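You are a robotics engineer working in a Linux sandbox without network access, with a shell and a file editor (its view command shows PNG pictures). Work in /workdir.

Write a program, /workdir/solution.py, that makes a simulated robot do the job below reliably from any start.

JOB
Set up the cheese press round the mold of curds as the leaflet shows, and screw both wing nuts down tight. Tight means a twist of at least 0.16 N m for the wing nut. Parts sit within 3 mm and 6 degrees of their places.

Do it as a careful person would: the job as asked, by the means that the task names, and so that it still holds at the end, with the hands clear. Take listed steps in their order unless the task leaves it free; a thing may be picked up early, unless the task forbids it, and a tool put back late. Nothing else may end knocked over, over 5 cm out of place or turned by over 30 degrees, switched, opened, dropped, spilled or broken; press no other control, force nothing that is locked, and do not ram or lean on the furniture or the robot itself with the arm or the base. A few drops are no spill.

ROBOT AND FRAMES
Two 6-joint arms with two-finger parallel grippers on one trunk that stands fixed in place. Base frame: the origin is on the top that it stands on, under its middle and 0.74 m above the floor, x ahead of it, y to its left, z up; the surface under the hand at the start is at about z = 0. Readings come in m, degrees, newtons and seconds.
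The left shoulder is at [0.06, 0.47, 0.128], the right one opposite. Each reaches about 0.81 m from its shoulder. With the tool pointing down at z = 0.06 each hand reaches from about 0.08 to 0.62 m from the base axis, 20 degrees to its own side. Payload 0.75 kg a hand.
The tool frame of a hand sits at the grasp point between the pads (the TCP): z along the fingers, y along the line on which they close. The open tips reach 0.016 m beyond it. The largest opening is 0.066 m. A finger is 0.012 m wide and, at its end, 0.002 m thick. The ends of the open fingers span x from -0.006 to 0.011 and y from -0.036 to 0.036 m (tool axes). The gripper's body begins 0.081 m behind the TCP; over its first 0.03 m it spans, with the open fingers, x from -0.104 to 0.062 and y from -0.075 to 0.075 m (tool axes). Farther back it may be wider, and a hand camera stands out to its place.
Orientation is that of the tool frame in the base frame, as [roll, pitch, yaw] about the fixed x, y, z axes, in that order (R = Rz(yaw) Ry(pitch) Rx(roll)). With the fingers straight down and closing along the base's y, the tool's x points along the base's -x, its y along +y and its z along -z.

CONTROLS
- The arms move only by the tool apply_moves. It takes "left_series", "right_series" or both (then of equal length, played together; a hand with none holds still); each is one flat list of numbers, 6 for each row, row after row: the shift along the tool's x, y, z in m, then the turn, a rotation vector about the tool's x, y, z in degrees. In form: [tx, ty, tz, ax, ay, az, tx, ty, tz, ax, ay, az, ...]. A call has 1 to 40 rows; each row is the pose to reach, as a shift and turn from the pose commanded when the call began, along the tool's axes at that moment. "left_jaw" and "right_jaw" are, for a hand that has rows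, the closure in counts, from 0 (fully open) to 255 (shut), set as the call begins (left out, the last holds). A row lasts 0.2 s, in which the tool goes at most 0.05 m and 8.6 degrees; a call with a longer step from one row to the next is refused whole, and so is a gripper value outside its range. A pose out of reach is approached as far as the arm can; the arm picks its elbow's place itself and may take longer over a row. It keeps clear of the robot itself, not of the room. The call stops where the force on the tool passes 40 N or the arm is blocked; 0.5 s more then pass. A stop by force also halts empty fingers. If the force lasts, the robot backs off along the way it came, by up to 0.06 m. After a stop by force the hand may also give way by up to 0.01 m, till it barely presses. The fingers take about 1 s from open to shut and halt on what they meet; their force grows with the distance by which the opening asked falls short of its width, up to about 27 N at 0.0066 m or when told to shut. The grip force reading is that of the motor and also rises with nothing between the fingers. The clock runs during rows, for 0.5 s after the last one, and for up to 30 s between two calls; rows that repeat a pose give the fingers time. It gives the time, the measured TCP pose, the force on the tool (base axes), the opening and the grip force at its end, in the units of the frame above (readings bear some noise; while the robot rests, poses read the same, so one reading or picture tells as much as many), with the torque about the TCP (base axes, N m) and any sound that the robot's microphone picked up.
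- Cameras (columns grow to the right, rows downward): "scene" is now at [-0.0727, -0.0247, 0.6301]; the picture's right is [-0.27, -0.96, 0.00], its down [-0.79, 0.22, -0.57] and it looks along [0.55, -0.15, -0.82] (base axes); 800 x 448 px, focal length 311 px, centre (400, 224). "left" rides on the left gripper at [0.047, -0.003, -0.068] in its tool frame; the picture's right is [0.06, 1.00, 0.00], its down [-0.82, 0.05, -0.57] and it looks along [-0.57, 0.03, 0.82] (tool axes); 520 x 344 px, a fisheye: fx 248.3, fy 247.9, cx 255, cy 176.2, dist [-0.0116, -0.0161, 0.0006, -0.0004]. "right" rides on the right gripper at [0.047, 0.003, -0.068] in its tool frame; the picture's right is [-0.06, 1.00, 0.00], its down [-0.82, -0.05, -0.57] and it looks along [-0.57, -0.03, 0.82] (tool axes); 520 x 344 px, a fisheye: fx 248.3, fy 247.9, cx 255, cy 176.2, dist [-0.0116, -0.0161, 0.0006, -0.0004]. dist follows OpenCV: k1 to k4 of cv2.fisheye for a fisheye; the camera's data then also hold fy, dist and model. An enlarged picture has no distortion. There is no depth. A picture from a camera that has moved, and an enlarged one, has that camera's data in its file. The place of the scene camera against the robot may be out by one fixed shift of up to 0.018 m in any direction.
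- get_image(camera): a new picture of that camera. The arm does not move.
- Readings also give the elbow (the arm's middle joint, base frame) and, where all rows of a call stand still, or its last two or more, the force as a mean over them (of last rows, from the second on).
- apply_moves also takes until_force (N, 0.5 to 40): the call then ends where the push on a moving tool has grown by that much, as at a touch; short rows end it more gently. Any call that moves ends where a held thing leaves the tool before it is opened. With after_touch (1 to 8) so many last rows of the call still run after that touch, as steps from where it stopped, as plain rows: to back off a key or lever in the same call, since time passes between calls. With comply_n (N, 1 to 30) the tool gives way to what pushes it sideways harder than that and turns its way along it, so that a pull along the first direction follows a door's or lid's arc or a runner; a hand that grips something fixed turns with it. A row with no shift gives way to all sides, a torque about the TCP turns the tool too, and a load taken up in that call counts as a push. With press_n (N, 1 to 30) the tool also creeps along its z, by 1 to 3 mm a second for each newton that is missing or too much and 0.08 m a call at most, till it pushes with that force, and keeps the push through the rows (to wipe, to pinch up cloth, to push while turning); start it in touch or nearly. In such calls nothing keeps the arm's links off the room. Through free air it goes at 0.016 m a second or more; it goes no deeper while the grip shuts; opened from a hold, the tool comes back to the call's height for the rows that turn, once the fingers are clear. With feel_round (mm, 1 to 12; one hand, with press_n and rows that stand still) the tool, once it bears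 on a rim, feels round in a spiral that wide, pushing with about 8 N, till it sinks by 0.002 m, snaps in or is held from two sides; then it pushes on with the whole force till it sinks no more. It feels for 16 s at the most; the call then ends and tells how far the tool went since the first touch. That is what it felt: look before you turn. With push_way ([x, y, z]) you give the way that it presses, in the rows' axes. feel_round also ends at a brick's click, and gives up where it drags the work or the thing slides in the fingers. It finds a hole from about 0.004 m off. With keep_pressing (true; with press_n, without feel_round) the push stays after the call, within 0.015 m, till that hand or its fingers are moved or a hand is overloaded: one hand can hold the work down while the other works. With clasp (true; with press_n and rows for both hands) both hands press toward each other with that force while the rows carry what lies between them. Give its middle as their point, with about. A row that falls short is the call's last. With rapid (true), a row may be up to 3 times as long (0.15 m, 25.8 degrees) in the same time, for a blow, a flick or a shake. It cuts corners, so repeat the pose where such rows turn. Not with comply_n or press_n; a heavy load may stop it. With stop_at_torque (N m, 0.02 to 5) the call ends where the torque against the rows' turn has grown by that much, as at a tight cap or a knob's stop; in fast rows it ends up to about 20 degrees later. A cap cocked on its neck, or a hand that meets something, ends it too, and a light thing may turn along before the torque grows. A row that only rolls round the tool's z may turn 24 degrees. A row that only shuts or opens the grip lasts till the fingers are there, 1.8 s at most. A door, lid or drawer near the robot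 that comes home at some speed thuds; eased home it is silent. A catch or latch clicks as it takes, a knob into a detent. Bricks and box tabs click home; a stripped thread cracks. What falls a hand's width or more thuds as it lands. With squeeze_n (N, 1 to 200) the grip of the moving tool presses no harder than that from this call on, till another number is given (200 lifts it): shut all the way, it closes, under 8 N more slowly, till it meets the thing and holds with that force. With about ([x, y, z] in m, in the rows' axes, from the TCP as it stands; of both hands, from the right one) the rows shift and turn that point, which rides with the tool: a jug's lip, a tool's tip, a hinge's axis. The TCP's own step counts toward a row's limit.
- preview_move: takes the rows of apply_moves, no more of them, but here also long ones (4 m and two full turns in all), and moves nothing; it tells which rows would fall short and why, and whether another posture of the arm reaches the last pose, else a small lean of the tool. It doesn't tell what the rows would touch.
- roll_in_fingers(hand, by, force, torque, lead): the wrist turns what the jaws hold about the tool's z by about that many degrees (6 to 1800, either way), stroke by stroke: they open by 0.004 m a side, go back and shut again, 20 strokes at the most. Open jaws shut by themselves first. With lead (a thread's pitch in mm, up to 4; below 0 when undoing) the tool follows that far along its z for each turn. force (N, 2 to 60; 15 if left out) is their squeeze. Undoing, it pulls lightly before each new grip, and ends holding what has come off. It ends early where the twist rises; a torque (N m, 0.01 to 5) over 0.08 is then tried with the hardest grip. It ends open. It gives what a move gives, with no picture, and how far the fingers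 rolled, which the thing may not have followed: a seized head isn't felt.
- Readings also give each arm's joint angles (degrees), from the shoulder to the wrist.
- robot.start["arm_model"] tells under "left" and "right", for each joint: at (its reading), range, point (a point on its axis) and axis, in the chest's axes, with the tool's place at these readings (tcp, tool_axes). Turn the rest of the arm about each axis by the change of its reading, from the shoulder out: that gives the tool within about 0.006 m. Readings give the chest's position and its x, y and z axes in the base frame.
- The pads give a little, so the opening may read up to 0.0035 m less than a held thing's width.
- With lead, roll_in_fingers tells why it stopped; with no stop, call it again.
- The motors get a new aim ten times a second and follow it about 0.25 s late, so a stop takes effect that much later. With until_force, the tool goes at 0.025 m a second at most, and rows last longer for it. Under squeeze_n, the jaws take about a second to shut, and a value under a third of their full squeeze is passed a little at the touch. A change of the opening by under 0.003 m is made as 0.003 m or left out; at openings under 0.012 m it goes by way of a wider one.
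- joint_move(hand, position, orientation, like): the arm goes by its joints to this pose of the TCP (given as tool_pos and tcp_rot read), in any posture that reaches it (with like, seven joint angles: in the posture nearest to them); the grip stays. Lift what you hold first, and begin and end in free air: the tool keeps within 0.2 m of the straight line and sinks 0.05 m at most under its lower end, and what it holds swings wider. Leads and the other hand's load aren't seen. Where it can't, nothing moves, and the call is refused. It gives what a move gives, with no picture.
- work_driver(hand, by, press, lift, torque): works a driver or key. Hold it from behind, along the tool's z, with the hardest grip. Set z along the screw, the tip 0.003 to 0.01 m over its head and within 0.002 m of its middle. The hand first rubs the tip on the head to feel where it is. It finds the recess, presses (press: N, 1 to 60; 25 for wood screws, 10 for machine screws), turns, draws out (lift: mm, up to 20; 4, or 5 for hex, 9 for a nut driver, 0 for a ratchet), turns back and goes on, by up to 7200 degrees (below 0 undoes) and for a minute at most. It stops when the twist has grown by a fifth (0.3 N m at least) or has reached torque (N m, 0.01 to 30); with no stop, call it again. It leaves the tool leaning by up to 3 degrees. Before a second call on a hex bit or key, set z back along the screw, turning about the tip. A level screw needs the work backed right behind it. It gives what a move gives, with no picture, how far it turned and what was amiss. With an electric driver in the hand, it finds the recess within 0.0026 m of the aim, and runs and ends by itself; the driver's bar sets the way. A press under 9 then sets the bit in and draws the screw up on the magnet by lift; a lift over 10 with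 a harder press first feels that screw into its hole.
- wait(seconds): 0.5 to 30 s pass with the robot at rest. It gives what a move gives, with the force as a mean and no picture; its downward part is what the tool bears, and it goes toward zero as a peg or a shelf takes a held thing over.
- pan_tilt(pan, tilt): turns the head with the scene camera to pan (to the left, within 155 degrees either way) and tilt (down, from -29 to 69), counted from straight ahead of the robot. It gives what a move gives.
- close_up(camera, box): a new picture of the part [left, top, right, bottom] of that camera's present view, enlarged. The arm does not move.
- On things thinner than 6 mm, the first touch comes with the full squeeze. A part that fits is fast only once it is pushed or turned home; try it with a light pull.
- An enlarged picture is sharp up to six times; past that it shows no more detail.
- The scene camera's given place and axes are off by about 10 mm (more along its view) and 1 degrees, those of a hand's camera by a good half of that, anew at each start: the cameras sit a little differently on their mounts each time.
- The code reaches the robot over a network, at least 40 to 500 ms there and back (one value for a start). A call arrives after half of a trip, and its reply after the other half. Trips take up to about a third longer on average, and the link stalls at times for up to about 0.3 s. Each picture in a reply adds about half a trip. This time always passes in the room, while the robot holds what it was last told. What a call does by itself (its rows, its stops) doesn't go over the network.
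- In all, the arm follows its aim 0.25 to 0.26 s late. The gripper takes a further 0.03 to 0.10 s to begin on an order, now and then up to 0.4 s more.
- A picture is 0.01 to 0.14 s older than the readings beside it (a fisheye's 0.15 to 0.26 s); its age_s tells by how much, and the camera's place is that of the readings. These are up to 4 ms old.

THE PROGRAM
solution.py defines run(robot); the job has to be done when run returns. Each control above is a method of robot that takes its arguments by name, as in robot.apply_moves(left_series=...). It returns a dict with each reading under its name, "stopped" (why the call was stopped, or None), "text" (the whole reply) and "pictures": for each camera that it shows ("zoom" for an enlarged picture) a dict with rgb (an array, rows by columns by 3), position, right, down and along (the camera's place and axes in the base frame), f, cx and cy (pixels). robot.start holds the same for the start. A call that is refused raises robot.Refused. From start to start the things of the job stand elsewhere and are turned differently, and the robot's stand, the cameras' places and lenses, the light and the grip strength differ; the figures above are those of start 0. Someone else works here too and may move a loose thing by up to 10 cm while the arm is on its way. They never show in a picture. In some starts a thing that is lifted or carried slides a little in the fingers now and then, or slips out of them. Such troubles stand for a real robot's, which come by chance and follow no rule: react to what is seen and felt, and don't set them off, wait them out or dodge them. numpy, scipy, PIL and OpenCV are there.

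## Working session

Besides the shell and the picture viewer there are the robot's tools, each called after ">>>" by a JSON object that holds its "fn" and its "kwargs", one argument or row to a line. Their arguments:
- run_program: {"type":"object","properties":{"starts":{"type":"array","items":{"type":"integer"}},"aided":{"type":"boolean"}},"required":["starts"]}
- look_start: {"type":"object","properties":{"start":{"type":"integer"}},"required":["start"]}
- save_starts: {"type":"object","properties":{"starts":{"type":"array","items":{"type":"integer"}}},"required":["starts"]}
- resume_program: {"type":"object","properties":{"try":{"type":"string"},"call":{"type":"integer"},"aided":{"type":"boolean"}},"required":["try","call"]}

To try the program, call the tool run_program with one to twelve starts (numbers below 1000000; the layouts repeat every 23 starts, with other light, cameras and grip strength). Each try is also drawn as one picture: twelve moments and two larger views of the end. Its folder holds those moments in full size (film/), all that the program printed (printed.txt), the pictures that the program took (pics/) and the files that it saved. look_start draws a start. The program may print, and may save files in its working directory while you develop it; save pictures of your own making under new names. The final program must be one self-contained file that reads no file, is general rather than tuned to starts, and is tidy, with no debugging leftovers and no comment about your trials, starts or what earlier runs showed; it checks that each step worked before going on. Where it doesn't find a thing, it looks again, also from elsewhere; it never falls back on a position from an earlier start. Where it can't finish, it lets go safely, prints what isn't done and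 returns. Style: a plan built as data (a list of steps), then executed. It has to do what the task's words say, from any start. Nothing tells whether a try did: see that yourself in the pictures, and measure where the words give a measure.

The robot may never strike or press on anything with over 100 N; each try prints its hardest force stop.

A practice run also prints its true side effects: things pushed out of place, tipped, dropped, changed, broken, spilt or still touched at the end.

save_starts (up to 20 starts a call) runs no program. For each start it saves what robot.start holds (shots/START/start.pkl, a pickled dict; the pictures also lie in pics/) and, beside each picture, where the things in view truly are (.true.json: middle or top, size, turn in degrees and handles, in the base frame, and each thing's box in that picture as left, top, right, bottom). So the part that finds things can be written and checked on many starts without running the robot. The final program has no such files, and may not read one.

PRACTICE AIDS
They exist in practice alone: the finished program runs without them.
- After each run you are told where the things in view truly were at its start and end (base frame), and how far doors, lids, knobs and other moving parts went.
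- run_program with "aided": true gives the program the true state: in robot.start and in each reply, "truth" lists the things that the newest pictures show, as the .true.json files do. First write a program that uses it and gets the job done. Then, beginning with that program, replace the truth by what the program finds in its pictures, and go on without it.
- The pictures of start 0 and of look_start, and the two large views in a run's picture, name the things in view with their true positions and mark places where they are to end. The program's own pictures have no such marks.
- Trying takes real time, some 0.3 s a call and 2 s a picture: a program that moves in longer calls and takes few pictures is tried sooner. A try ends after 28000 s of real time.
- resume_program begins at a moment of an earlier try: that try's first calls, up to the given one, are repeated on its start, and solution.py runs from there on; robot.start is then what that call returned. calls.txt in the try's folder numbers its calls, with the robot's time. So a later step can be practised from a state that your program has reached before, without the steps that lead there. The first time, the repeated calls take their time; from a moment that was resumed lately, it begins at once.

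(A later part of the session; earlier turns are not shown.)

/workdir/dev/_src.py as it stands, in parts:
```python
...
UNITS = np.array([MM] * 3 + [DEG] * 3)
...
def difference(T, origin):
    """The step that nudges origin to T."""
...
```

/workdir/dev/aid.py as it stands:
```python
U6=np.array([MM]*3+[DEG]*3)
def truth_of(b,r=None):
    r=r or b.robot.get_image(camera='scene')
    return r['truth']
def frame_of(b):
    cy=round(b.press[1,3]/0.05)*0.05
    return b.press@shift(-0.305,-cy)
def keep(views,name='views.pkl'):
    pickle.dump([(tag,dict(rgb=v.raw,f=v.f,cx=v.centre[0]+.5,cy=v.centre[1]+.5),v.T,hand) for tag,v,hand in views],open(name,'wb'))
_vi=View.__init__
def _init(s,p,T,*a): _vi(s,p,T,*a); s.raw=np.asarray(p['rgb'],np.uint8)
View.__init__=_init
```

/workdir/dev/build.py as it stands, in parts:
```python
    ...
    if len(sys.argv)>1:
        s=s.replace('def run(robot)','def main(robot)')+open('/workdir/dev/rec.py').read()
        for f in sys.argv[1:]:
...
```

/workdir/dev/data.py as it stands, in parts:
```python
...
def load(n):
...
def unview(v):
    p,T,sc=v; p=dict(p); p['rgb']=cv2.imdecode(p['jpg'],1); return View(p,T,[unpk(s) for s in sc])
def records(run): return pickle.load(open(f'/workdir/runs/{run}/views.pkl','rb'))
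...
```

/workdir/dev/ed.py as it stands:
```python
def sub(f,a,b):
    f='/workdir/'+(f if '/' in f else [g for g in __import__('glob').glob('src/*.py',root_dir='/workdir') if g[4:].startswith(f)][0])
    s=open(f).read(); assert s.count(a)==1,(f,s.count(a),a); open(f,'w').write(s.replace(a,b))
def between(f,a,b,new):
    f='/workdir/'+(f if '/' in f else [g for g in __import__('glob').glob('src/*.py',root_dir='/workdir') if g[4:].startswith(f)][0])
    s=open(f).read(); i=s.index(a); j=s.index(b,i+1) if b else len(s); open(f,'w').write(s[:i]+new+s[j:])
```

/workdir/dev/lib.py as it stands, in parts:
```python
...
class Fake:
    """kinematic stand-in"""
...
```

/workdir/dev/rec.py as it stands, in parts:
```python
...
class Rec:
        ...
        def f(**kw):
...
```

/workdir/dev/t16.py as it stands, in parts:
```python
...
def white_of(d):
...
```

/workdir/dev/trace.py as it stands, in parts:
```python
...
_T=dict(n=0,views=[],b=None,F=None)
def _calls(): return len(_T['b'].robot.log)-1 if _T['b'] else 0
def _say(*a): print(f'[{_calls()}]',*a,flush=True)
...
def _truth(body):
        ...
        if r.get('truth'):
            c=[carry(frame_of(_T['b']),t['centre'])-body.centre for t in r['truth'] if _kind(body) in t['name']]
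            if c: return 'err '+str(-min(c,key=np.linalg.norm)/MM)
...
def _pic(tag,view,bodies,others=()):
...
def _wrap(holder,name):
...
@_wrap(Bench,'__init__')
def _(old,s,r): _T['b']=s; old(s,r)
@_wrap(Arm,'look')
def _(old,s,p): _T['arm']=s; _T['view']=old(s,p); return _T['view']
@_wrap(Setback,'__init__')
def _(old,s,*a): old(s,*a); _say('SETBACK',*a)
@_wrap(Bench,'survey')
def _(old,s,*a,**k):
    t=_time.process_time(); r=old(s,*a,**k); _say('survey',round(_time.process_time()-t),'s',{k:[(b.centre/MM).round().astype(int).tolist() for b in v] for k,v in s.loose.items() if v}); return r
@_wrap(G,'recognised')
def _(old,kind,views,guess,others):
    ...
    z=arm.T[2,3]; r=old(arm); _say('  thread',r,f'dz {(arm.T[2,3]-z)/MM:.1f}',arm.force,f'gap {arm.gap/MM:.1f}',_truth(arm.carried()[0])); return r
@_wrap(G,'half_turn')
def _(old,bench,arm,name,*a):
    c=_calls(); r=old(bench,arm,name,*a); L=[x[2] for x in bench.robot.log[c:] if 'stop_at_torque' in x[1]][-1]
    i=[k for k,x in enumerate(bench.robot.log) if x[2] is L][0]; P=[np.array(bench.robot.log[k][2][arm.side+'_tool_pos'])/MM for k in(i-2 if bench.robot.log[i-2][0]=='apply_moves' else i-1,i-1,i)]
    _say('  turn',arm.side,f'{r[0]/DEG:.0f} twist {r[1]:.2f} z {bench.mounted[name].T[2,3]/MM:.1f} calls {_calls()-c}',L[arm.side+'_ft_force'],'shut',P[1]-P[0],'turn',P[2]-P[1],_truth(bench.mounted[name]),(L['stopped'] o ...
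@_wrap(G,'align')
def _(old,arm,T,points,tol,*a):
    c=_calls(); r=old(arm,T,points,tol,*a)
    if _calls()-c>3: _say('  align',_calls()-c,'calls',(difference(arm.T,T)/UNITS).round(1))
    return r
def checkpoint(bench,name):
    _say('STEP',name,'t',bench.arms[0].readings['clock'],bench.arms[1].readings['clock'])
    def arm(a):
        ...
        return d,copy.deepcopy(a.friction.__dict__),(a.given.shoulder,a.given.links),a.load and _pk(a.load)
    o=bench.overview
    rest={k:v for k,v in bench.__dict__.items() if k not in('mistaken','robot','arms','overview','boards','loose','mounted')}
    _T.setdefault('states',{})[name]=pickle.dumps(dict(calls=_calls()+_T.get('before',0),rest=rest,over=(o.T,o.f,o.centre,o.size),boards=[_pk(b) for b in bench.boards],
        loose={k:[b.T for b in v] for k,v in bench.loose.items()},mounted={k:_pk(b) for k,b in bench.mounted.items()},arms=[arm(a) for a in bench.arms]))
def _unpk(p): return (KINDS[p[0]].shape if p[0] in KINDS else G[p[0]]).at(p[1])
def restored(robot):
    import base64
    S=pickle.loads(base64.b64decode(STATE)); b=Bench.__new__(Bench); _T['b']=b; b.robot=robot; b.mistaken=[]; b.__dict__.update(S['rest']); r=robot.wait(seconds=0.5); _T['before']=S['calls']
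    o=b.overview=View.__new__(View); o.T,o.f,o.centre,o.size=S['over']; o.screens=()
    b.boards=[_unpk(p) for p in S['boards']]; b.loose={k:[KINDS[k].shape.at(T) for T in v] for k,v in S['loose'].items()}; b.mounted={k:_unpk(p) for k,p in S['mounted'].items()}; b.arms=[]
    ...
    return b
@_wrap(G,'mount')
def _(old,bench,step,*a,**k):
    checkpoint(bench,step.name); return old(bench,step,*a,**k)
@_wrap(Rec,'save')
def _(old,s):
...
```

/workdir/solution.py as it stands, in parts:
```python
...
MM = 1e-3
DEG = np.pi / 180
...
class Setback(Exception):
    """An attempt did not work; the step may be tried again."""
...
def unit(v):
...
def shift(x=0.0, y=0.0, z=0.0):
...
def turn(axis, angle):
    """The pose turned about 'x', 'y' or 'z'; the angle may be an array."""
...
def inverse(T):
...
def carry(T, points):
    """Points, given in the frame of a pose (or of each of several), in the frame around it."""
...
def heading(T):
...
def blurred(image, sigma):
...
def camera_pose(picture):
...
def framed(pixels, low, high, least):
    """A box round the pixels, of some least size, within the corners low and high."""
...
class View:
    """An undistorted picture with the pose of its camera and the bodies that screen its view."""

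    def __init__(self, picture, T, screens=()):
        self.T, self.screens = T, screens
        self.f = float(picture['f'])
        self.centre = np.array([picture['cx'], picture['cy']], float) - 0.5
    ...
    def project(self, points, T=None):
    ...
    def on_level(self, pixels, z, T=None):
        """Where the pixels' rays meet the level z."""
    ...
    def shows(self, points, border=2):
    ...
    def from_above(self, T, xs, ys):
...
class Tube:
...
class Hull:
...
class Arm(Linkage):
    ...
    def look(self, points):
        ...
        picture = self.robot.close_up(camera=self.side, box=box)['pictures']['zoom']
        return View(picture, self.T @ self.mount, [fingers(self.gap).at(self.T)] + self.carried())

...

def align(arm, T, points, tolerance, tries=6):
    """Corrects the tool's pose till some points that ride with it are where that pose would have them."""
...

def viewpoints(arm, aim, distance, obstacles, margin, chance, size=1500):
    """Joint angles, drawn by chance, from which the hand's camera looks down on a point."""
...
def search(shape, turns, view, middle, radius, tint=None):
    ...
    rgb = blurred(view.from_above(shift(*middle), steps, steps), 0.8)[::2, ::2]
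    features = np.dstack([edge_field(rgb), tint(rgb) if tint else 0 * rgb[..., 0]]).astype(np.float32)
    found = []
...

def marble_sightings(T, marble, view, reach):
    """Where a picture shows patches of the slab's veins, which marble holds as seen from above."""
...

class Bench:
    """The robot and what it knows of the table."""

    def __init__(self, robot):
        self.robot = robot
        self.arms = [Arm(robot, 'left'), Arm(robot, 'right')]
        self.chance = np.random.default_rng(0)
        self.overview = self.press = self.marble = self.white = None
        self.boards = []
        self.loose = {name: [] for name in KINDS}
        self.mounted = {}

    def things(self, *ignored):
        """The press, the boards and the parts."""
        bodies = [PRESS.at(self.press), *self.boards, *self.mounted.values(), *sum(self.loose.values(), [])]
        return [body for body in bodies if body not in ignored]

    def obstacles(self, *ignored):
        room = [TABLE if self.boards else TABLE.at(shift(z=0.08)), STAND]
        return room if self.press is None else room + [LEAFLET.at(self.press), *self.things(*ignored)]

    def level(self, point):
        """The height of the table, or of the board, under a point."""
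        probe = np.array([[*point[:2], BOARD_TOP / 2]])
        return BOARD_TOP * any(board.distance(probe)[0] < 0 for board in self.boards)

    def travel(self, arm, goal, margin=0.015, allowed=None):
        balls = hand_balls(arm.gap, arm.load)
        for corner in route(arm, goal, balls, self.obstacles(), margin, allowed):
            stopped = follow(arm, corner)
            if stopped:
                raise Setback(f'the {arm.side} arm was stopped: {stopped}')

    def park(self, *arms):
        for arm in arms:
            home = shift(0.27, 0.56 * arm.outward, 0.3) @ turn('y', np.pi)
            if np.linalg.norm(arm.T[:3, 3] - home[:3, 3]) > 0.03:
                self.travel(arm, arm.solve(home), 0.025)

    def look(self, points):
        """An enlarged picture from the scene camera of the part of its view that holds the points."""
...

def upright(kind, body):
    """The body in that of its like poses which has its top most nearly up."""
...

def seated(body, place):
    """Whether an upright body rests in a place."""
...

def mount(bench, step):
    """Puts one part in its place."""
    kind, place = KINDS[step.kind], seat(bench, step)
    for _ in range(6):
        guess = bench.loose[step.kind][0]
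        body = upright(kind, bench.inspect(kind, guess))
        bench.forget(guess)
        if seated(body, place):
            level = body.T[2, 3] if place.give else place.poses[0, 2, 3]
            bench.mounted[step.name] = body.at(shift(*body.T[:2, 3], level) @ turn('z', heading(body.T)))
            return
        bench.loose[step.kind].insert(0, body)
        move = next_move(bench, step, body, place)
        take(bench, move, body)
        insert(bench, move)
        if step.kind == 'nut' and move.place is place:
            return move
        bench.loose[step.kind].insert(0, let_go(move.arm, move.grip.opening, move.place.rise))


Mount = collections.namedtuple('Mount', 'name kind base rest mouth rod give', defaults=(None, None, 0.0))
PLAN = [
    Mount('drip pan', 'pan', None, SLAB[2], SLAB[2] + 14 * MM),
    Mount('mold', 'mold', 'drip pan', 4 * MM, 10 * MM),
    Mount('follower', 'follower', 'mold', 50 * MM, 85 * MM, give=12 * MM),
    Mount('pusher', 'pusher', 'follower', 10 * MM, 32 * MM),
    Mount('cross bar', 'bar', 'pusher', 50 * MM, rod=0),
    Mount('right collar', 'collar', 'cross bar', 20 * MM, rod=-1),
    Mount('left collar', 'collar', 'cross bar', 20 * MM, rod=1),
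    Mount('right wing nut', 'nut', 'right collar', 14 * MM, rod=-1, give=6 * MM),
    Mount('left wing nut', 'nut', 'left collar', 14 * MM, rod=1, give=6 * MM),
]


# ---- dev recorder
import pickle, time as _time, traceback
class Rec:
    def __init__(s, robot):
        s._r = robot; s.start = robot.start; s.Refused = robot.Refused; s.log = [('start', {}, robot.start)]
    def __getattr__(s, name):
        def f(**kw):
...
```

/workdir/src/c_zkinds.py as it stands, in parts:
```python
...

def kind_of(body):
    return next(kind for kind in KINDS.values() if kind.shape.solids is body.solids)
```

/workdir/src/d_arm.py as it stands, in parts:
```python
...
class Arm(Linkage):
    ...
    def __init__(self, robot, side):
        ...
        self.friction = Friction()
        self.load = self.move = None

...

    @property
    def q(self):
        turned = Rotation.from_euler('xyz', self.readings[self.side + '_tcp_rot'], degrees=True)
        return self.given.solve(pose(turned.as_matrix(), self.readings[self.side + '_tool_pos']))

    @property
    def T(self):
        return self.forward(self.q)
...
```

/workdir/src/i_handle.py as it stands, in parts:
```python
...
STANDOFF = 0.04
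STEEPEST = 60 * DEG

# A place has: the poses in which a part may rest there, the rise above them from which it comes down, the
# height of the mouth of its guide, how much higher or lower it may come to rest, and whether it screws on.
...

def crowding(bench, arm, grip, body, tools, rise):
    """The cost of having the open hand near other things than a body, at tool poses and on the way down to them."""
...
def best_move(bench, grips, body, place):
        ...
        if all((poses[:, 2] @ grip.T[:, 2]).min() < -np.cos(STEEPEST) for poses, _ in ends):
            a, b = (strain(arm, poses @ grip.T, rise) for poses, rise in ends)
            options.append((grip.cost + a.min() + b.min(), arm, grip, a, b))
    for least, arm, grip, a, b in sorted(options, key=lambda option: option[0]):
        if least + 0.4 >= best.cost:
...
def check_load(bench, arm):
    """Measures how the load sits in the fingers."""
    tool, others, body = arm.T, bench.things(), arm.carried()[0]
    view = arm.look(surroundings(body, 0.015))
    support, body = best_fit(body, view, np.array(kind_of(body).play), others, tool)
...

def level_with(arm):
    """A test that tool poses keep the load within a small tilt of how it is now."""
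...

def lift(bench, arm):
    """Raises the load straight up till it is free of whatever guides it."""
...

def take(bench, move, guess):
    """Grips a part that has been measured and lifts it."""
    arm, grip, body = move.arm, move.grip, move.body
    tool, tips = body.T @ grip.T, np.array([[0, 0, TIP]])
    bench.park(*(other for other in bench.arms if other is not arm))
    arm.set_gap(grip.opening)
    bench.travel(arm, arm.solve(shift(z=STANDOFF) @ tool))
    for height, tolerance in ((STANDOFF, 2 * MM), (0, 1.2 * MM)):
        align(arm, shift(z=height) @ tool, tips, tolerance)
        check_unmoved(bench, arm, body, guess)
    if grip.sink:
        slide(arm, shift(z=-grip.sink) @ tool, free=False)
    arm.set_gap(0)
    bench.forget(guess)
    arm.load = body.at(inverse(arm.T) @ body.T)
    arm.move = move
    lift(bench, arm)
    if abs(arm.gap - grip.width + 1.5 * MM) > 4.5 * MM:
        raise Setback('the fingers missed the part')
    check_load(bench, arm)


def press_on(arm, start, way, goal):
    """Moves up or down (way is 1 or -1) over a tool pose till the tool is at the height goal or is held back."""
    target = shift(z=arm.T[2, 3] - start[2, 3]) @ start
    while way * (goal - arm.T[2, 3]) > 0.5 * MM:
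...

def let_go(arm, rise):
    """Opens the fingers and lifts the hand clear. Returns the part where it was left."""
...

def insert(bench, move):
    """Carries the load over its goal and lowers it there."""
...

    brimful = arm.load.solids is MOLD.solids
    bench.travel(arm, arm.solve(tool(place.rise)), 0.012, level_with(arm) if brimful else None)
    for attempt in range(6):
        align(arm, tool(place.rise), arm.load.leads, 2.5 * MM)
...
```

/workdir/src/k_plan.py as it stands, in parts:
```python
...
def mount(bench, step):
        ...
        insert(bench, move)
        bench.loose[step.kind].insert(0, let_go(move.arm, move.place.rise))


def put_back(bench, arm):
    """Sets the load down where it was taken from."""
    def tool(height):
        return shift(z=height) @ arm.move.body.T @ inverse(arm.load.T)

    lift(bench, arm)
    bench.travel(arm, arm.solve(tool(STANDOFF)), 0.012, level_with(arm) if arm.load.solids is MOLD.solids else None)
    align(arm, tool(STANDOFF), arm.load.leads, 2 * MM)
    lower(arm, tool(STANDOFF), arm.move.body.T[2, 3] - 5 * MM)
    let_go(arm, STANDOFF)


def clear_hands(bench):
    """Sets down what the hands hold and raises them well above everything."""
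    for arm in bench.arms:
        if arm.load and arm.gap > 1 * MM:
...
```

```bash
cd /workdir; cp -r src /tmp/src_bak1; cat > /tmp/e.py <<'E'
import sys; sys.path.insert(0,'/workdir/dev')
from ed import *
# views carry their camera's idea of white
sub('b_',"""    def __init__(self, picture, T, screens=()):
        self.T, self.screens = T, screens
""","""    def __init__(self, picture, T, white=None, screens=()):
        self.T, self.white, self.screens = T, white, screens
""")
sub('b_','''"""An undistorted picture with the pose of its camera and the bodies that screen its view."""''','''"""An undistorted picture with its camera's pose, the colour of white in it and the bodies that screen it."""''')
sub('d_',"View(picture, self.T @ self.mount, [fingers","View(picture, self.T @ self.mount, self.white, [fingers")
sub('d_',"self.load = self.move = None","self.white = self.load = self.move = None")
sub('f_s',"tint(rgb) if tint else 0 * rgb[..., 0]]","tinted(rgb, view.white, tint) if tint else 0 * rgb[..., 0]]")
sub('g_','''def marble_sightings(''','''def slab_top(view, press):
    """The top of the slab as a picture shows it, spread out flat."""
    xs, ys = (np.arange(-count, count + 1) * GRAIN for count in (SLAB[:2] / 2 / GRAIN).astype(int) - 4)
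    return view.from_above(press @ shift(z=SLAB[2]), xs, ys)


def marble_sightings(''')
between('e_',"def align(","def viewpoints",'''def align(arm, T, points, tolerance):
    """Corrects the tool's pose till some points that ride with it are where that pose would have them."""
    def miss():
        return np.linalg.norm((carry(T, points) - carry(arm.T, points)) * [1, 1, 0.5], axis=-1).max()

    for attempt in range(6):
        if miss() < tolerance:
            return
        slide(arm, T)
        if attempt and miss() > 6 * MM:
            raise Setback(f'the {arm.side} hand is held back')


''')
between('h_',"class Bench:",None,'''class Bench:
    """The robot and what it knows of the table."""

    def __init__(self, robot):
        self.robot = robot
        self.arms = [Arm(robot, 'left'), Arm(robot, 'right')]
        self.chance = np.random.default_rng(0)
        self.overview = self.press = None
        self.boards, self.mounted = [], {}
        self.loose = {name: [] for name in KINDS}
        self.mistaken, self.failed_grips = [], []

    def things(self, *ignored):
        """The press, the boards and the parts."""
        bodies = [PRESS.at(self.press), *self.boards, *self.mounted.values(), *sum(self.loose.values(), [])]
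        return [body for body in bodies if body not in ignored]

    def obstacles(self, *ignored):
        room = [TABLE if self.boards else TABLE.at(shift(z=0.08)), STAND]
        return room if self.press is None else room + [LEAFLET.at(self.press), *self.things(*ignored)]

    def forget(self, body):
        self.loose = {name: [other for other in bodies if other is not body] for name, bodies in self.loose.items()}

    def level(self, point):
        """The height of the table, a board or the slab under a point."""
        probe = np.array([[*point[:2], BOARD_TOP / 2]])
        if PRESS.at(self.press).distance(probe)[0] < 0:
            return SLAB[2]
        return BOARD_TOP * any(board.distance(probe)[0] < 0 for board in self.boards)

    def travel(self, arm, goal, margin=0.015, allowed=None):
        balls = hand_balls(arm.gap, arm.load)
        for corner in route(arm, goal, balls, self.obstacles(), margin, allowed):
            stopped = follow(arm, corner)
            if stopped:
                raise Setback(f'the {arm.side} arm was stopped: {stopped}')

    def park(self, but=None):
        """Takes the arms out of the way."""
        for arm in self.arms:
            home = shift(0.27, 0.56 * arm.outward, 0.3) @ turn('y', np.pi)
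            if arm is not but and np.linalg.norm(arm.T[:3, 3] - home[:3, 3]) > 0.03:
                self.travel(arm, arm.solve(home), 0.025)

    def look(self, points):
        """An enlarged picture from the scene camera of the part of its view that holds the points."""
        whole = self.overview
        box = framed(whole.project(points).reshape(-1, 2), np.zeros(2), whole.size, [130, 73])
        return View(self.robot.close_up(camera='scene', box=box)['pictures']['zoom'], whole.T, whole.white)

    # ------------------------------------------------------------ the press

    def find_press(self):
        """Finds the press, sets the scene camera right by it and returns the pattern of its slab."""
        self.robot.pan_tilt(pan=0, tilt=55)
        picture = self.robot.get_image(camera='scene')['pictures']['scene']
        self.overview = View(picture, camera_pose(picture))
        press = PRESS.at(find_slab(self.overview))
        view = self.look(surroundings(press, 0.02))
        press = fitted(press, [view], [30, 30, 15, 1.5, 1.5, 5], (12, 8, 5, 3, 2, 1, 1), pivot=press.T)
        if edge_support(press, view) < 0.25:
            raise Setback('the press is not seen')
        self.press = shift(*press.T[:2, 3]) @ turn('z', heading(press.T))
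        view.T = self.overview.T = self.press @ inverse(press.T) @ view.T
        top = slab_top(view, self.press)
        self.overview.white = np.median(top, (0, 1))
        return top.mean(-1)

    def calibrate(self):
        """Finds the errors of both arms and their cameras from pictures of the press."""
        for arm in self.arms:
            high = arm.solve(shift(z=max(0.28 - arm.T[2, 3], 0.0)) @ arm.T)
            if arm.leeway(high) > 0:
                follow(arm, high)
        self.park()
        marble = self.find_press()
        for arm in self.arms:
            sights, whites = [], []
            for q in telling_poses(arm, self.press, self.obstacles(), 10):
                self.travel(arm, q, 0.03)
                view = arm.look(carry(self.press, corners((-0.1, 0.1), (-0.14, 0.14), [SLAB[2]])))
                try:
                    view.T, weights = camera_by_press(view, self.press, marble)
                except Setback:
                    continue
                sights.append((arm.q, view.T, weights))
                whites.append(np.median(slab_top(view, self.press), (0, 1)))
                unexplained = adjust_arm(arm, self.press, sights)
            self.park()
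            if len(sights) < 6 or unexplained > 3:
                raise Setback(f'the {arm.side} arm could not be calibrated')
            arm.white = np.median(whites, 0)

    def follow_press(self):
        """Finds the press anew and, if it has been shifted, takes along what is mounted on it."""
        view = self.look(surroundings(PRESS.at(self.press), 0.1))

        def refitted(T):
            moved = [body.at(T @ inverse(self.press) @ body.T) for body in self.mounted.values()]
            press = fitted(PRESS.at(T), [view], [8, 8, 0.01, 0.01, 0.01, 3], (6, 4, 2, 1, 1), moved, T)
            return edge_support(press, view, moved), press.T

        T = max(map(refitted, (self.press, find_slab(view))), key=lambda pair: pair[0])[1]
        if np.abs(carry(T, np.diag(SLAB / 2)) - carry(self.press, np.diag(SLAB / 2))).max() > 1.5 * MM:
            self.mounted = {name: body.at(T @ inverse(self.press) @ body.T) for name, body in self.mounted.items()}
            self.press = T

    # ------------------------------------------------------------ the loose parts

    def find_boards(self, views):
        boards, yaws = [], list(turn('z', np.arange(-44, 45, 2) * DEG))
        for side, view in zip((1, -1), views):
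            found = search(BOARD, yaws, view, np.array([0.34, 0.3 * side, BOARD_TOP / 2]), 0.15, 'blue')
            board = fitted(max(found, key=lambda pair: pair[0])[1], [view], [5, 5, 0.01, 0.01, 0.01, 2], (5, 3, 2, 1))
            boards += [board] + [PEGS.at(board.T)] * (side < 0)
        self.boards = boards

    def doubt(self, body):
        """How much less likely a find is because a closer look has already failed there."""
        return 0.2 * sum(other.solids is body.solids and np.linalg.norm(other.centre - body.centre) < 0.02
                         for other in self.mistaken)

    def dropped(self, body, view):
        """A body slid along its line of sight till it rests on what is under it."""
        height = body.centre[2] - body.skin(0.01)[:, 2].min()
        for level in (SLAB[2], BOARD_TOP, 0.0):
            centre = view.on_level(view.project(body.centre), level + height)
            if self.level(centre) == level:
                break
        return body.at(shift(*centre - body.centre) @ body.T)

    def scan(self, kind, views):
        """The places where pictures may be showing a kind of part, likeliest first."""
        taken = [STAND, LEAFLET.at(self.press), *self.things(*self.boards)]
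        found, steps = [], np.arange(-0.056, 0.057, 4 * MM)
        for view, x, y in itertools.product(views, np.arange(0.11, 0.6, 0.11), np.arange(-0.605, 0.61, 0.11)):
            middle = np.array([x, y, BOARD_TOP / 2 + kind.shape.middle[2]])
            places = middle + np.array(corners(steps, steps, [0]))
            tint = tinted(view.from_above(shift(*middle), steps, steps), view.white, kind.tint)
            places = places[(blurred(tint, 1).ravel() > 0.45) & view.shows(places, 10) & view.shows(middle)]
            if len(places) and not hidden(places, view.eye, [*taken[3:], *view.screens], 2 * MM).all():
                found += [(merit, self.dropped(body, view), view)
                          for merit, body in search(kind.shape, kind.usual, view, middle, 0.06, kind.tint) if merit > 0.35]
        for merit, body, view in sorted(found, key=lambda find: self.doubt(find[1]) - find[0]):
            if (min(other.distance(body.centre[None])[0] for other in taken) > 0.9 * body.half.min()
                    and not hidden(body.centre[None], view.eye, view.screens, 2 * MM)[0]):
                taken.append(fitted(body, [view], [3, 3, 0.5, 3, 3, 5], (3, 2, 1)))
                yield taken[-1]

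    def find_loose(self, names, views):
        """Finds the parts of some kinds that are not mounted, but for those that were left on top of the press."""
        for name in names:
            self.loose[name] = [body for body in self.loose[name] if body.T[2, 3] > SLAB[2] + 0.02]
        for name in names:
            kind = KINDS[name]
            missing = kind.count - sum(body.solids is kind.shape.solids for body in self.things())
            self.loose[name] += itertools.islice(self.scan(kind, views), max(missing, 0))

    def survey(self):
        """Finds the press, the boards and the loose parts with the scene camera."""
        self.park()
        self.follow_press()
        views = [self.look(np.array(corners((0.05, 0.62), (0, 0.65 * side), (0, 0.05)))) for side in (1, -1)]
        self.find_boards(views)
        self.find_loose(KINDS, views)

    def sweep(self, name):
        """Looks for a kind of part with the hands' cameras."""
        views = []
        for arm in self.arms:
            self.park(but=arm)
            for x, y in ((0.23, 0.3), (0.45, 0.42), (0.43, 0.13), (0.2, 0.07)):
                aim = np.array([x, y * arm.outward, BOARD_TOP])
                q = viewpoints(arm, aim, 0.3, self.obstacles(), 0.04, self.chance)
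                if len(q):
                    self.travel(arm, q[unit((arm.forward(q) @ arm.mount)[:, :3, 3] - aim)[:, 2].argmax()], 0.03)
                    views.append(arm.look(aim + corners((-0.17, 0.17), (-0.17, 0.17), [0])))
        self.find_loose([name], views)

    def views_of(self, arm, body):
        """Two pictures of a body from the hand's camera, taken from different sides."""
        size, others = np.linalg.norm(body.half), self.things(body)
        q = viewpoints(arm, body.centre, 0.15 + size, self.obstacles(), 0.025, self.chance)[:150]
        if len(q) < 5:
            return []
        eyes = (arm.forward(q) @ arm.mount)[:, :3, 3]
        points = body.skin(size / 2)
        points = points[np.linspace(0, len(points) - 1, 16).astype(int)]
        screened = hidden(np.tile(points, (len(q), 1)), np.repeat(eyes, len(points), 0), others, -MM)
        rays = unit(eyes - body.centre)
        merit = rays[:, 2] - 2 * screened.reshape(len(q), -1).mean(1)
        views = []
        for _ in range(2):
            best = (merit - 0.15 * np.linalg.norm((q - arm.q) * JOINT_COST, axis=1)).argmax()
            self.travel(arm, q[best], 0.02)
            views.append(arm.look(surroundings(body, 0.02)))
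            merit += 2 * np.minimum(np.linalg.norm(rays - rays[best], axis=1), 0.75)
        return views

    def inspect(self, guess):
        """A part as measured with the camera of the nearer hand, or None if it is not there."""
        arm = min(self.arms, key=lambda arm: np.linalg.norm((arm.shoulder[:3, 3] + arm.T[:3, 3] / 4
                                                             - 1.25 * guess.centre)[:2]))
        self.park(but=arm)
        views = self.views_of(arm, guess)
        support, body = recognised(kind_of(guess), views, guess, self.things(guess)) if views else (0, None)
        return upright(body) if support > 0.4 else None

    def locate(self, name):
        """Measures the first loose part of a kind. If it is not there, looks again, also from elsewhere."""
        survey, sweep = self.survey, lambda: self.sweep(name)
        for look_again in (survey, sweep, survey, sweep, None):
            if self.loose[name]:
                guess = self.loose[name][0]
                body = self.inspect(guess)
                if body:
                    self.loose[name][0] = body
                    return body
                self.forget(guess)
                self.mistaken.append(guess)
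            if look_again:
                look_again()
        raise Setback(f'the {name} is not found')
''')
sub('c_z',"""def kind_of(body):
    return next(kind for kind in KINDS.values() if kind.shape.solids is body.solids)
""",'''def kind_of(body):
    return next(kind for kind in KINDS.values() if kind.shape.solids is body.solids)


def upright(body):
    """The body in that of its like poses which has its top most nearly up."""
    return body.at(max((body.T @ T for T in kind_of(body).symmetries), key=lambda T: round(T[2, 2], 6)))
''')
between('k_',"def upright(","def seated(","")
between('k_',"def mount(",None,'''def mount(bench, step):
    """Puts a part in its place, and makes sure that it rests there."""
    for _ in range(6):
        body = bench.locate(step.kind)
        place = seat(bench, step)
        if seated(body, place):
            level = body.T[2, 3] if place.give else place.poses[0, 2, 3]
            bench.mounted[step.name] = body.at(shift(*body.T[:2, 3], level) @ turn('z', heading(body.T)))
            bench.forget(body)
            return
        move = next_move(bench, body, place)
        take(bench, move, body)
        insert(bench, move)
        bench.loose[step.kind].insert(0, let_go(move.arm, move.place.rise))
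    raise Setback('the part does not stay in its place')


# ---------------------------------------------------------------- screwing the nuts down

PITCH = 1.25 * MM
HUB = KINDS['nut'].grips[0]._replace(opening=56 * MM)
LAST_ROLL = 170 * DEG
# The twist (N m) that the wrist has to read: the 0.16 asked, with ample room for the friction of its joint.
TIGHT = 0.4


def over_hub(arm, nut):
    """The tool pose on a nut's hub, across its wings, from which the wrist has half a turn to go."""
    tools = nut.T @ np.array(TWO_WAYS) @ HUB.T
    return tools[np.abs(arm.solve(tools)[:, 5] + 100 * DEG).argmin()]


def find_nut(bench, arm, name):
    """Measures where a nut on its rod stands under the open hand, and how it is turned."""
    nut = bench.mounted[name]
    view = arm.look(surroundings(nut, 0.015))
    for spread in (14, 45):
        support, seen = best_fit(nut, view, np.array([1.5, 1.5, 0.5, 0.2, 0.2, spread]), bench.things(nut), nut.T)
        if support > 0.5:
            bench.mounted[name] = nut.at(shift(*seen.T[:2, 3], nut.T[2, 3]) @ turn('z', heading(seen.T)))
            return over_hub(arm, bench.mounted[name])
    raise Setback(f'the {name} is not seen on its rod')


def reach_nut(bench, arm, name):
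    """Brings the open hand down round a nut on its rod."""
    bench.park(but=arm)
    arm.set_gap(HUB.opening)
    bench.travel(arm, arm.solve(shift(z=STANDOFF) @ over_hub(arm, bench.mounted[name])))
    tool = find_nut(bench, arm, name)
    arm.roll(arm.solve(tool)[5] - arm.q[5])
    align(arm, shift(z=STANDOFF) @ tool, FINGER_TIPS, 2 * MM)
    slide(arm, tool)


def half_turn(bench, arm, name, step):
    """Takes a nut by its hub and gives it half a turn, in steps. Returns the twist at which it halted, if it did."""
    back = arm.solve(over_hub(arm, bench.mounted[name]))[5] - arm.q[5]
    if abs(back) > 10 * DEG:
        arm.roll(back)
    align(arm, find_nut(bench, arm, name), FINGER_TIPS, 1.0 * MM)
    arm.set_gap(0)
    if abs(arm.gap - HUB.width + 1.5 * MM) > 3 * MM:
        raise Setback(f'the fingers missed the {name}')
    nut, before, twist = bench.mounted[name], arm.q[5], 0.0
    if arm.roll(min(np.pi, LAST_ROLL - before), step, stop_at_torque=0.18):
        last = min(arm.q[5] + 45 * DEG, LAST_ROLL)
        while twist < TIGHT and arm.q[5] < last and not arm.roll(2.5 * DEG):
            twist = arm.twist
    turned = arm.q[5] - before
    bench.mounted[name] = nut.at(nut.T @ shift(z=-PITCH * turned / (2 * np.pi)) @ turn('z', -turned))
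    arm.send(arm.q[None], free=False)
    arm.set_gap(HUB.opening)
    return twist


def screw(bench, step):
    """Turns a nut down till it is a gap above its collar or, with no gap, till it is tight on it."""
    arm, collar = bench.arms[step.rod < 0], bench.mounted[step.collar]

    def gap():
        return bench.mounted[step.nut].T[2, 3] - collar.T[2, 3] - 2 * collar.middle[2]

    reach_nut(bench, arm, step.nut)
    twist = 0.0
    while twist < TIGHT and gap() > (step.gap or -4 * MM):
        twist = half_turn(bench, arm, step.nut, 22 * DEG if gap() > 1.5 * MM else 8 * DEG)
    slide(arm, shift(z=STANDOFF) @ arm.T)
    if not step.gap:
        bench.mounted[step.nut] = bench.inspect(bench.mounted[step.nut]) or bench.mounted[step.nut]
        if twist < TIGHT or abs(gap()) > 2.5 * MM:
            raise Setback(f'the {step.nut} is not tight on its collar')
        print(f'The {step.nut} bore a twist of {twist:.2f} N m.')


# ---------------------------------------------------------------- the job

Mount = collections.namedtuple('Mount', 'name kind base rest mouth rod give', defaults=(None, None, 0.0))
Screw = collections.namedtuple('Screw', 'name nut collar rod gap')
Look = collections.namedtuple('Look', 'name method')
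ACTIONS = {Look: lambda bench, step: step.method(bench), Mount: mount, Screw: screw}
PLAN = [
    Look('calibrating the arms', Bench.calibrate),
    Look('finding the parts', Bench.survey),
    Mount('drip pan', 'pan', None, SLAB[2], SLAB[2] + 14 * MM),
    Mount('mold', 'mold', 'drip pan', 4 * MM, 10 * MM),
    Mount('follower', 'follower', 'mold', 52 * MM, 85 * MM, give=10 * MM),
    Mount('pusher', 'pusher', 'follower', 10 * MM, 32 * MM),
    Mount('cross bar', 'bar', 'pusher', 50 * MM, rod=0),
    Mount('right collar', 'collar', 'cross bar', 20 * MM, rod=-1),
    Mount('left collar', 'collar', 'cross bar', 20 * MM, rod=1),
    Mount('right wing nut', 'nut', 'right collar', None, rod=-1, give=5 * MM),
    Mount('left wing nut', 'nut', 'left collar', None, rod=1, give=5 * MM),
    Screw('running the left wing nut down', 'left wing nut', 'left collar', 1, 1.2 * MM),
    Screw('tightening the right wing nut', 'right wing nut', 'right collar', -1, None),
    Screw('tightening the left wing nut', 'left wing nut', 'left collar', 1, None),
]
TRIES = 8


def clear_hands(bench):
    """Sets down what the hands hold and raises them well above everything."""
    for arm in bench.arms:
        if arm.load:
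            put_back(bench, arm)
        elif 1 * MM < arm.gap < 20 * MM:
            arm.set_gap(HUB.opening)
        raised = (shift(z=rise) @ arm.T for rise in np.arange(0.26 - arm.T[2, 3], 0.01, -0.02))
        T = next((T for T in raised if arm.leeway(arm.solve(T)) > 2 * DEG), None)
        if T is not None:
            slide(arm, T)


def recover(bench):
    """Frees the hands after a setback and looks at everything anew."""
    clear_hands(bench)
    if bench.boards:
        bench.survey()


def finish(bench):
    clear_hands(bench)
    bench.park()


def persist(bench, name, action):
    """Tries an action again and again till it works. Returns whether it did."""
    for attempt in range(TRIES):
        try:
            if attempt:
                recover(bench)
            action()
            return True
        except (Setback, bench.robot.Refused) as setback:
            print(f'Setback with {name}: {setback}')
    return False


def run(robot):
    bench, steps = Bench(robot), list(PLAN)
    while steps and persist(bench, steps[0].name, lambda: ACTIONS[type(steps[0])](bench, steps[0])):
        steps.pop(0)
    persist(bench, 'clearing the hands', lambda: finish(bench))
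    print('Not done: ' + ', '.join(step.name for step in steps) if steps else 'The press is set up and tight.')
''')
sub('i_',"STEEPEST = 60 * DEG\n","STEEPEST = 60 * DEG\nFINGER_TIPS = np.array([[0, 0, TIP]])\n")
between('i_',"def take(","def press_on",'''def take(bench, move, guess):
    """Grips a part that has been measured and lifts it."""
    arm, grip, body = move.arm, move.grip, move.body
    tool = body.T @ grip.T
    bench.park(but=arm)
    bench.failed_grips.append(tool)
    arm.set_gap(grip.opening)
    bench.travel(arm, arm.solve(shift(z=STANDOFF) @ tool))
    for height, tolerance in ((STANDOFF, 2 * MM), (0, 1.2 * MM)):
        align(arm, shift(z=height) @ tool, FINGER_TIPS, tolerance)
        check_unmoved(bench, arm, body, guess)
    if grip.sink:
        slide(arm, shift(z=-grip.sink) @ tool, free=False)
    arm.set_gap(0)
    if abs(arm.gap - grip.width + 1.5 * MM) > 4.5 * MM:
        arm.set_gap(grip.opening)
        raise Setback('the fingers missed the part')
    bench.forget(guess)
    arm.load, arm.move = body.at(inverse(arm.T) @ body.T), move
    lift(bench, arm)
    check_load(bench, arm)
    bench.failed_grips.pop()


''')
sub('i_',"""    tool, others, body = arm.T, bench.things(), arm.carried()[0]
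""","""    if abs(arm.gap - arm.move.grip.width + 1.5 * MM) > 4.5 * MM:
        raise Setback('the part has slipped')
    tool, others, body = arm.T, bench.things(), arm.carried()[0]
""")
open('/workdir/src/i_handle.py','a').write('''

def put_back(bench, arm):
    """Sets the load down where it was taken from, unless it has fallen or a thread holds it."""
    def tool(height):
        return shift(z=height) @ arm.move.body.T @ inverse(arm.load.T)

    on_rod = arm.move.place.threaded and np.linalg.norm((arm.carried()[0].T - arm.move.goal)[:3, 3]) < 6 * MM
    if arm.gap > 1 * MM and not (on_rod and held_fast(arm)):
        lift(bench, arm)
        bench.travel(arm, arm.solve(tool(STANDOFF)), 0.012, steady(arm))
        align(arm, tool(STANDOFF), arm.load.leads, 2 * MM)
        lower(arm, tool(STANDOFF), arm.move.body.T[2, 3] - 5 * MM)
    let_go(bench, arm, STANDOFF)
''')
between('i_',"def level_with(","def lift(",'''def steady(arm):
    """A test that tool poses keep the mold, if that is the load, within a small tilt of how it is now."""
    up = arm.T[2, :3]
    return (lambda tools: tools[..., 2, :3] @ up > np.cos(14 * DEG)) if arm.load.solids is MOLD.solids else None


''')
between('i_',"def let_go(","def insert(",'''def let_go(bench, arm, rise):
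    """Opens the fingers, notes where the part was left and lifts the hand clear."""
    arm.send(arm.q[None], free=False)
    bench.loose[name_of(arm.load)].insert(0, arm.carried()[0])
    arm.set_gap(arm.move.grip.opening)
    arm.load = None
    slide(arm, shift(z=max(rise, STANDOFF)) @ arm.T)


''')
sub('i_',"""    brimful = arm.load.solids is MOLD.solids
    bench.travel(arm, arm.solve(tool(place.rise)), 0.012, level_with(arm) if brimful else None)
""","""    bench.travel(arm, arm.solve(tool(place.rise)), 0.012, steady(arm))
""")
sub('k_',"bench.loose[step.kind].insert(0, let_go(move.arm, move.place.rise))","let_go(bench, move.arm, move.place.rise)")
sub('c_z',"""def kind_of(body):
    return next(kind for kind in KINDS.values() if kind.shape.solids is body.solids)
""","""def name_of(body):
    return next(name for name, kind in KINDS.items() if kind.shape.solids is body.solids)


def kind_of(body):
    return KINDS[name_of(body)]
""")
sub('i_',"""            a, b = (strain(arm, poses @ grip.T, rise) for poses, rise in ends)
""","""            a, b = (strain(arm, poses @ grip.T, rise) for poses, rise in ends)
            a = a + 1.5 * sum(alike(ends[0][0] @ grip.T, failed) for failed in bench.failed_grips)
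""")
sub('i_',"def crowding(",'''def alike(tools, other):
    """Which tool poses come to the same place from nearly the same side as another."""
    return ((np.linalg.norm(tools[:, :3, 3] - other[:3, 3], axis=1) < 0.012)
            & ((tools[:, :3, :3] * other[:3, :3]).sum((1, 2)) > 1 + 2 * np.cos(10 * DEG)))


def crowding(''')
E
python3 /tmp/e.py; python3 dev/build.py; python3 -m pyflakes solution.py 2>&1 | head; grep -n "bench.park(\*\|self.park(\*" solution.py
```

```text
1715 lines
python3.13: No module named pyflakes
```

```bash
cd /workdir; cat > /tmp/e.py <<'E'
import sys; sys.path.insert(0,'/workdir/dev')
from ed import *
between('i_',"def put_back(",None,'''def put_back(bench, arm):
    """Sets the load down where it was taken from, unless it has fallen or a thread holds it."""
    def tool(height):
        return shift(z=height) @ arm.move.body.T @ inverse(arm.load.T)

    to_goal = np.linalg.norm((arm.carried()[0].T - arm.move.goal)[:3, 3])
    if not arm.grips:
        bench.loose[name_of(arm.load)][:0] = [arm.load.at(arm.move.goal)] * int(to_goal < arm.move.place.rise + 0.01)
        arm.load = None
        return
    if not (arm.move.place.threaded and to_goal < 6 * MM and held_fast(arm)):
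        lift(bench, arm)
        bench.travel(arm, arm.solve(tool(STANDOFF)), 0.012, steady(arm))
        align(arm, tool(STANDOFF), arm.load.leads, 2 * MM)
        lower(arm, tool(STANDOFF), arm.move.body.T[2, 3] - 5 * MM)
    let_go(bench, arm, STANDOFF)
''')
sub('i_',"""        bench.loose[name_of(arm.load)][:0] = [arm.load.at(arm.move.goal)] * int(to_goal < arm.move.place.rise + 0.01)
""","""        if to_goal < arm.move.place.rise + 0.01:
            bench.loose[name_of(arm.load)].insert(0, arm.load.at(arm.move.goal))
""")
sub('d_',"""    @property
    def force(self):""",'''    @property
    def grips(self):
        """Whether the fingers are shut on something."""
        return self.gap > 0.7 * MM and self.readings[self.side + '_gripper_force'] > 8

    @property
    def force(self):''')
sub('k_',"""        elif 1 * MM < arm.gap < 20 * MM:
            arm.set_gap(HUB.opening)
""","""        elif arm.grips:
            arm.set_gap(arm.gap + 14 * MM)
""")
sub('k_',"[:, 5] + 100 * DEG).argmin()","[:, 5] + 80 * DEG).argmin()")
sub('k_',"""    twist = 0.0
    while twist < TIGHT and gap() > (step.gap or -4 * MM):
        twist = half_turn(bench, arm, step.nut, 22 * DEG if gap() > 1.5 * MM else 8 * DEG)
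    slide(arm, shift(z=STANDOFF) @ arm.T)
    if not step.gap:
        bench.mounted[step.nut] = bench.inspect(bench.mounted[step.nut]) or bench.mounted[step.nut]
        if twist < TIGHT or abs(gap()) > 2.5 * MM:
            raise Setback(f'the {step.nut} is not tight on its collar')
        print(f'The {step.nut} bore a twist of {twist:.2f} N m.')
""","""    for _ in range(30):
        twist = half_turn(bench, arm, step.nut, 22 * DEG if gap() > 1.5 * MM else 8 * DEG)
        if twist > TIGHT or gap() < (step.gap or -3 * MM):
            break
    slide(arm, shift(z=STANDOFF) @ arm.T)
    if not step.gap:
        nut = bench.inspect(bench.mounted[step.nut])
        if nut:
            bench.mounted[step.nut] = squared(nut, nut.T[2, 3])
        if not nut or twist < TIGHT or abs(gap()) > 2.5 * MM:
            raise Setback(f'the {step.nut} is not tight on its collar')
        print(f'The {step.nut} bore a twist of {twist:.2f} N m.')
""")
sub('k_',"""            level = body.T[2, 3] if place.give else place.poses[0, 2, 3]
            bench.mounted[step.name] = body.at(shift(*body.T[:2, 3], level) @ turn('z', heading(body.T)))
""","""            bench.mounted[step.name] = squared(body, body.T[2, 3] if place.give else place.poses[0, 2, 3])
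""")
sub('k_',"nut.at(shift(*seen.T[:2, 3], nut.T[2, 3]) @ turn('z', heading(seen.T)))","squared(seen, nut.T[2, 3])")
open('/workdir/src/c_zkinds.py','a').write('''

def squared(body, level):
    """The body stood exactly upright on a level."""
    return body.at(shift(*body.T[:2, 3], level) @ turn('z', heading(body.T)))
''')
T='dev/trace.py'
sub(T,"def _(old,s,r): _T['b']=s; old(s,r)","""def _(old,s,r):
    _T['b']=s; old(s,r)
    if 'STATE' in G:
        restored(r,s)
        while PLAN[0].name!=FROM: PLAN.pop(0)
    if 'LAST' in G:
        while PLAN[-1].name!=LAST: PLAN.pop()""")
sub(T,"def _(old,s,*a): old(s,*a); _say('SETBACK',*a)","def _(old,s,*a): old(s,*a); _say('SETBACK',*a,[f.name for f in traceback.extract_stack()[-9:-2] if f.name not in('_','<lambda>')])")
between(T,"@_wrap(Bench,'survey')","@_wrap(G,'recognised')","""@_wrap(Bench,'find_loose')
def _(old,s,names,views):
    t=_time.process_time(); r=old(s,names,views); _say('found',len(views),'views',round(_time.process_time()-t),'s',{k:[(b.centre/MM).round().astype(int).tolist() for b in v] for k,v in s.loose.items() if v and k in names})
    if _T.setdefault('sv',0) or len(views)>2:
        for v in views: _pic('survey',v,sum(s.loose.values(),[]))
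    _T['sv']+=1
@_wrap(Bench,'follow_press')
def _(old,s):
    p=s.press; _T.setdefault('F0',frame_of(s)); old(s)
    if p is not s.press: _say('PRESS MOVED',difference(s.press,p)/UNITS)
@_wrap(G,'adjust_arm')
def _(old,arm,press,sights):
    r=old(arm,press,sights)
    if len(sights)>=9: _say('calib',arm.side,len(sights),f'{r:.2f}',arm.offsets/DEG)
    return r
""")
between(T,"@_wrap(G,'half_turn')","@_wrap(G,'align')","""@_wrap(G,'half_turn')
def _(old,bench,arm,name,*a):
    c=_calls(); r=old(bench,arm,name,*a); L=[x[2] for x in bench.robot.log[c:] if 'stop_at_torque' in x[1]][-1]
    if L['stopped'] or np.linalg.norm(L[arm.side+'_ft_force'])>12: _say('  turn',arm.side,f'twist {r:.2f} z {bench.mounted[name].T[2,3]/MM:.1f} calls {_calls()-c}',L[arm.side+'_ft_force'],_truth(bench.mounted[name]),(L['stopped'] or '')[:60])
    return r
""")
sub(T,"    if _calls()-c>3: _say","    if _calls()-c>5: _say")
sub(T,"if k not in('mistaken','robot'","if k not in('mistaken','robot'")
sub(T,"over=(o.T,o.f,o.centre,o.size)","over=(o.T,o.f,o.centre,o.size,o.white)")
sub(T,"o.T,o.f,o.centre,o.size=S['over']","o.T,o.f,o.centre,o.size,o.white=S['over']")
sub(T,"def restored(robot):","def restored(robot,b):")
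sub(T,"b=Bench.__new__(Bench); _T['b']=b; b.robot=robot;","")
sub(T,"    o=bench.overview\n","    o=bench.overview\n    if not o: return\n")
between(T,"@_wrap(G,'mount')","@_wrap(Rec,'save')","""@_wrap(G,'persist')
def _(old,bench,name,action):
    checkpoint(bench,name); return old(bench,name,action)
""")
sub(T,"carry(frame_of(_T['b']),t['centre'])","carry(_T.setdefault('F0',frame_of(_T['b'])),t['centre'])")
sub(T,"_say('STEP',name,'t',bench.arms[0].readings['clock'],bench.arms[1].readings['clock'])","_say('STEP',name,'t',max(a.readings['clock'] for a in bench.arms))")
sub('dev/data.py',"View(p,T,[unpk","View(p,T,None,[unpk")
E
python3 /tmp/e.py; python3 dev/build.py dev/aid.py dev/trace.py; cat dev/t16.py | head -40
```

```text
1899 lines
from data import *
def white_of(d):
    xs=np.arange(-.07,.07,.002); ys=np.arange(-.11,.11,.002)
    return np.median(d['over'].from_above(d['press']@shift(z=.033),xs,ys).reshape(-1,3),0)
def scan(kind,view,side,white,press):
    out=[]
    R=0.06
    for x in np.arange(0.15,0.6,0.11):
        for y in np.arange(0.08,0.6,0.11)*side:
            mid=np.array([x,y,0.005+kind.body.middle[2]])
            st=np.arange(-R,R,0.002)
            t=tinted(view.from_above(shift(*mid),st,st),white,kind.tint)
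            if blurred(t,2).max()<0.4: continue
            out.append(search(kind,view,mid,R,kind.usual_turns,white)[0])
    out.sort(key=lambda p:-p[0]); res=[]
    for m,b in out:
        if all(np.linalg.norm(b.centre-c.centre)>0.02 for _,c in res): res.append((m,b))
    return res
if __name__=='__main__':
  for k in sys.argv[1:]:
    kind=KINDS[k]; t0=time.time()
    for n in range(20):
        d=load(n); side=1 if k in('pan','mold') else -1
        res=scan(kind,d['left' if side>0 else 'right'],side,white_of(d),d['press'])
        C=[c for t,c,v in d['parts'] if kind_of(t)==k]
        print(k,n,' '.join(f"{m:.2f}"+(f"*{e*1e3:.0f}" if (e:=min(np.linalg.norm((b.centre-c)[:2]) for c in C))<0.02 else f"({b.centre[0]:.2f},{b.centre[1]:.2f})") for m,b in res[:len(C)+2]))
    print((time.time()-t0)/20,'s')
```

```bash
cd /workdir; nproc; cat > dev/t24.py <<'E'
# offline survey test
from data import *
from t16 import white_of
def bench_for(n):
    d=load(n); b=Bench(Fake(n)); b.press=d['press']; w=white_of(d); b.park=lambda *a,**k:None
    for k in('over','left','right'): d[k].white=w
    b.overview=d['over']
    b.look=lambda P: d['over'] if abs(P[:,1].mean())<.15 else d['left' if P[:,1].mean()>0 else 'right']
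    return b,d
if __name__=='__main__':
  for n in map(int,sys.argv[1:]):
    b,d=bench_for(n); t0=time.time(); p=b.press; b.survey(); out=[]
    for k,v in b.loose.items():
        C=[carry(d['F'],t['centre']) for t in d['truth'] if k in t['name'] and 'press' not in t['name']]
        out.append(k+':'+','.join(f'{min(np.linalg.norm((x.centre-c)[:2]) for c in C)/MM:.0f}' for x in v))
    print(n,' '.join(out),(difference(b.press,p)/UNITS).round(1) if p is not b.press else '',round(time.time()-t0),flush=True)
E
export OMP_NUM_THREADS=1 OPENBLAS_NUM_THREADS=1; seq 0 19 | xargs -P 4 -n 5 python3 dev/t24.py 2>&1 | sort -n
```

```text
2
0 pan:9 mold:1 follower:1 pusher:1 bar:1 collar:0,1 nut:1,2  29
1 pan:0 mold:1 follower:2 pusher:1 bar:1 collar:0,0 nut:0,0  27
2 pan:8 mold:1 follower:2 pusher:1 bar:1 collar:0,0 nut:1,1  21
3 pan:1 mold:1 follower:1 pusher:1 bar:1 collar:0,0 nut:0,1  26
4 pan:1 mold:1 follower:1 pusher:1 bar:0 collar:0,0 nut:2,1  27
5 pan:1 mold:0 follower:1 pusher:1 bar:1 collar:0,1 nut:2,1  29
6 pan:7 mold:0 follower:1 pusher:1 bar:0 collar:1,1 nut:0,1  32
7 pan:0 mold:1 follower:1 pusher:0 bar:0 collar:0,0 nut:0,1  24
8 pan:1 mold:1 follower:1 pusher:0 bar:0 collar:0,0 nut:1,1  27
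9 pan:1 mold:1 follower:1 pusher:1 bar:1 collar:0,2 nut:1,2  20
10 pan:6 mold:1 follower:1 pusher:1 bar:1 collar:1,0 nut:1,1  36
11 pan:0 mold:1 follower:1 pusher:0 bar:0 collar:0,0 nut:0,0  30
12 pan:2 mold:2 follower:1 pusher:0 bar:0 collar:0,90 nut:0,1  25
13 pan:0 mold:1 follower:1 pusher:1 bar:0 collar:0,0 nut:1,1  27
14 pan:1 mold:0 follower:1 pusher:0 bar:0 collar:0,0 nut:1,1  17
15 pan:2 mold:2 follower:2 pusher:0 bar:2 collar:1,2 nut:1,3  37
16 pan:1 mold:1 follower:1 pusher:1 bar:7 collar:0,0 nut:0,0  21
17 pan:0 mold:1 follower:1 pusher:1 bar:0 collar:0,1 nut:0,1  25
18 pan:8 mold:1 follower:1 pusher:1 bar:1 collar:1,1 nut:0,0  23
19 pan:1 mold:0 follower:1 pusher:1 bar:1 collar:0,0 nut:1,342  22
```

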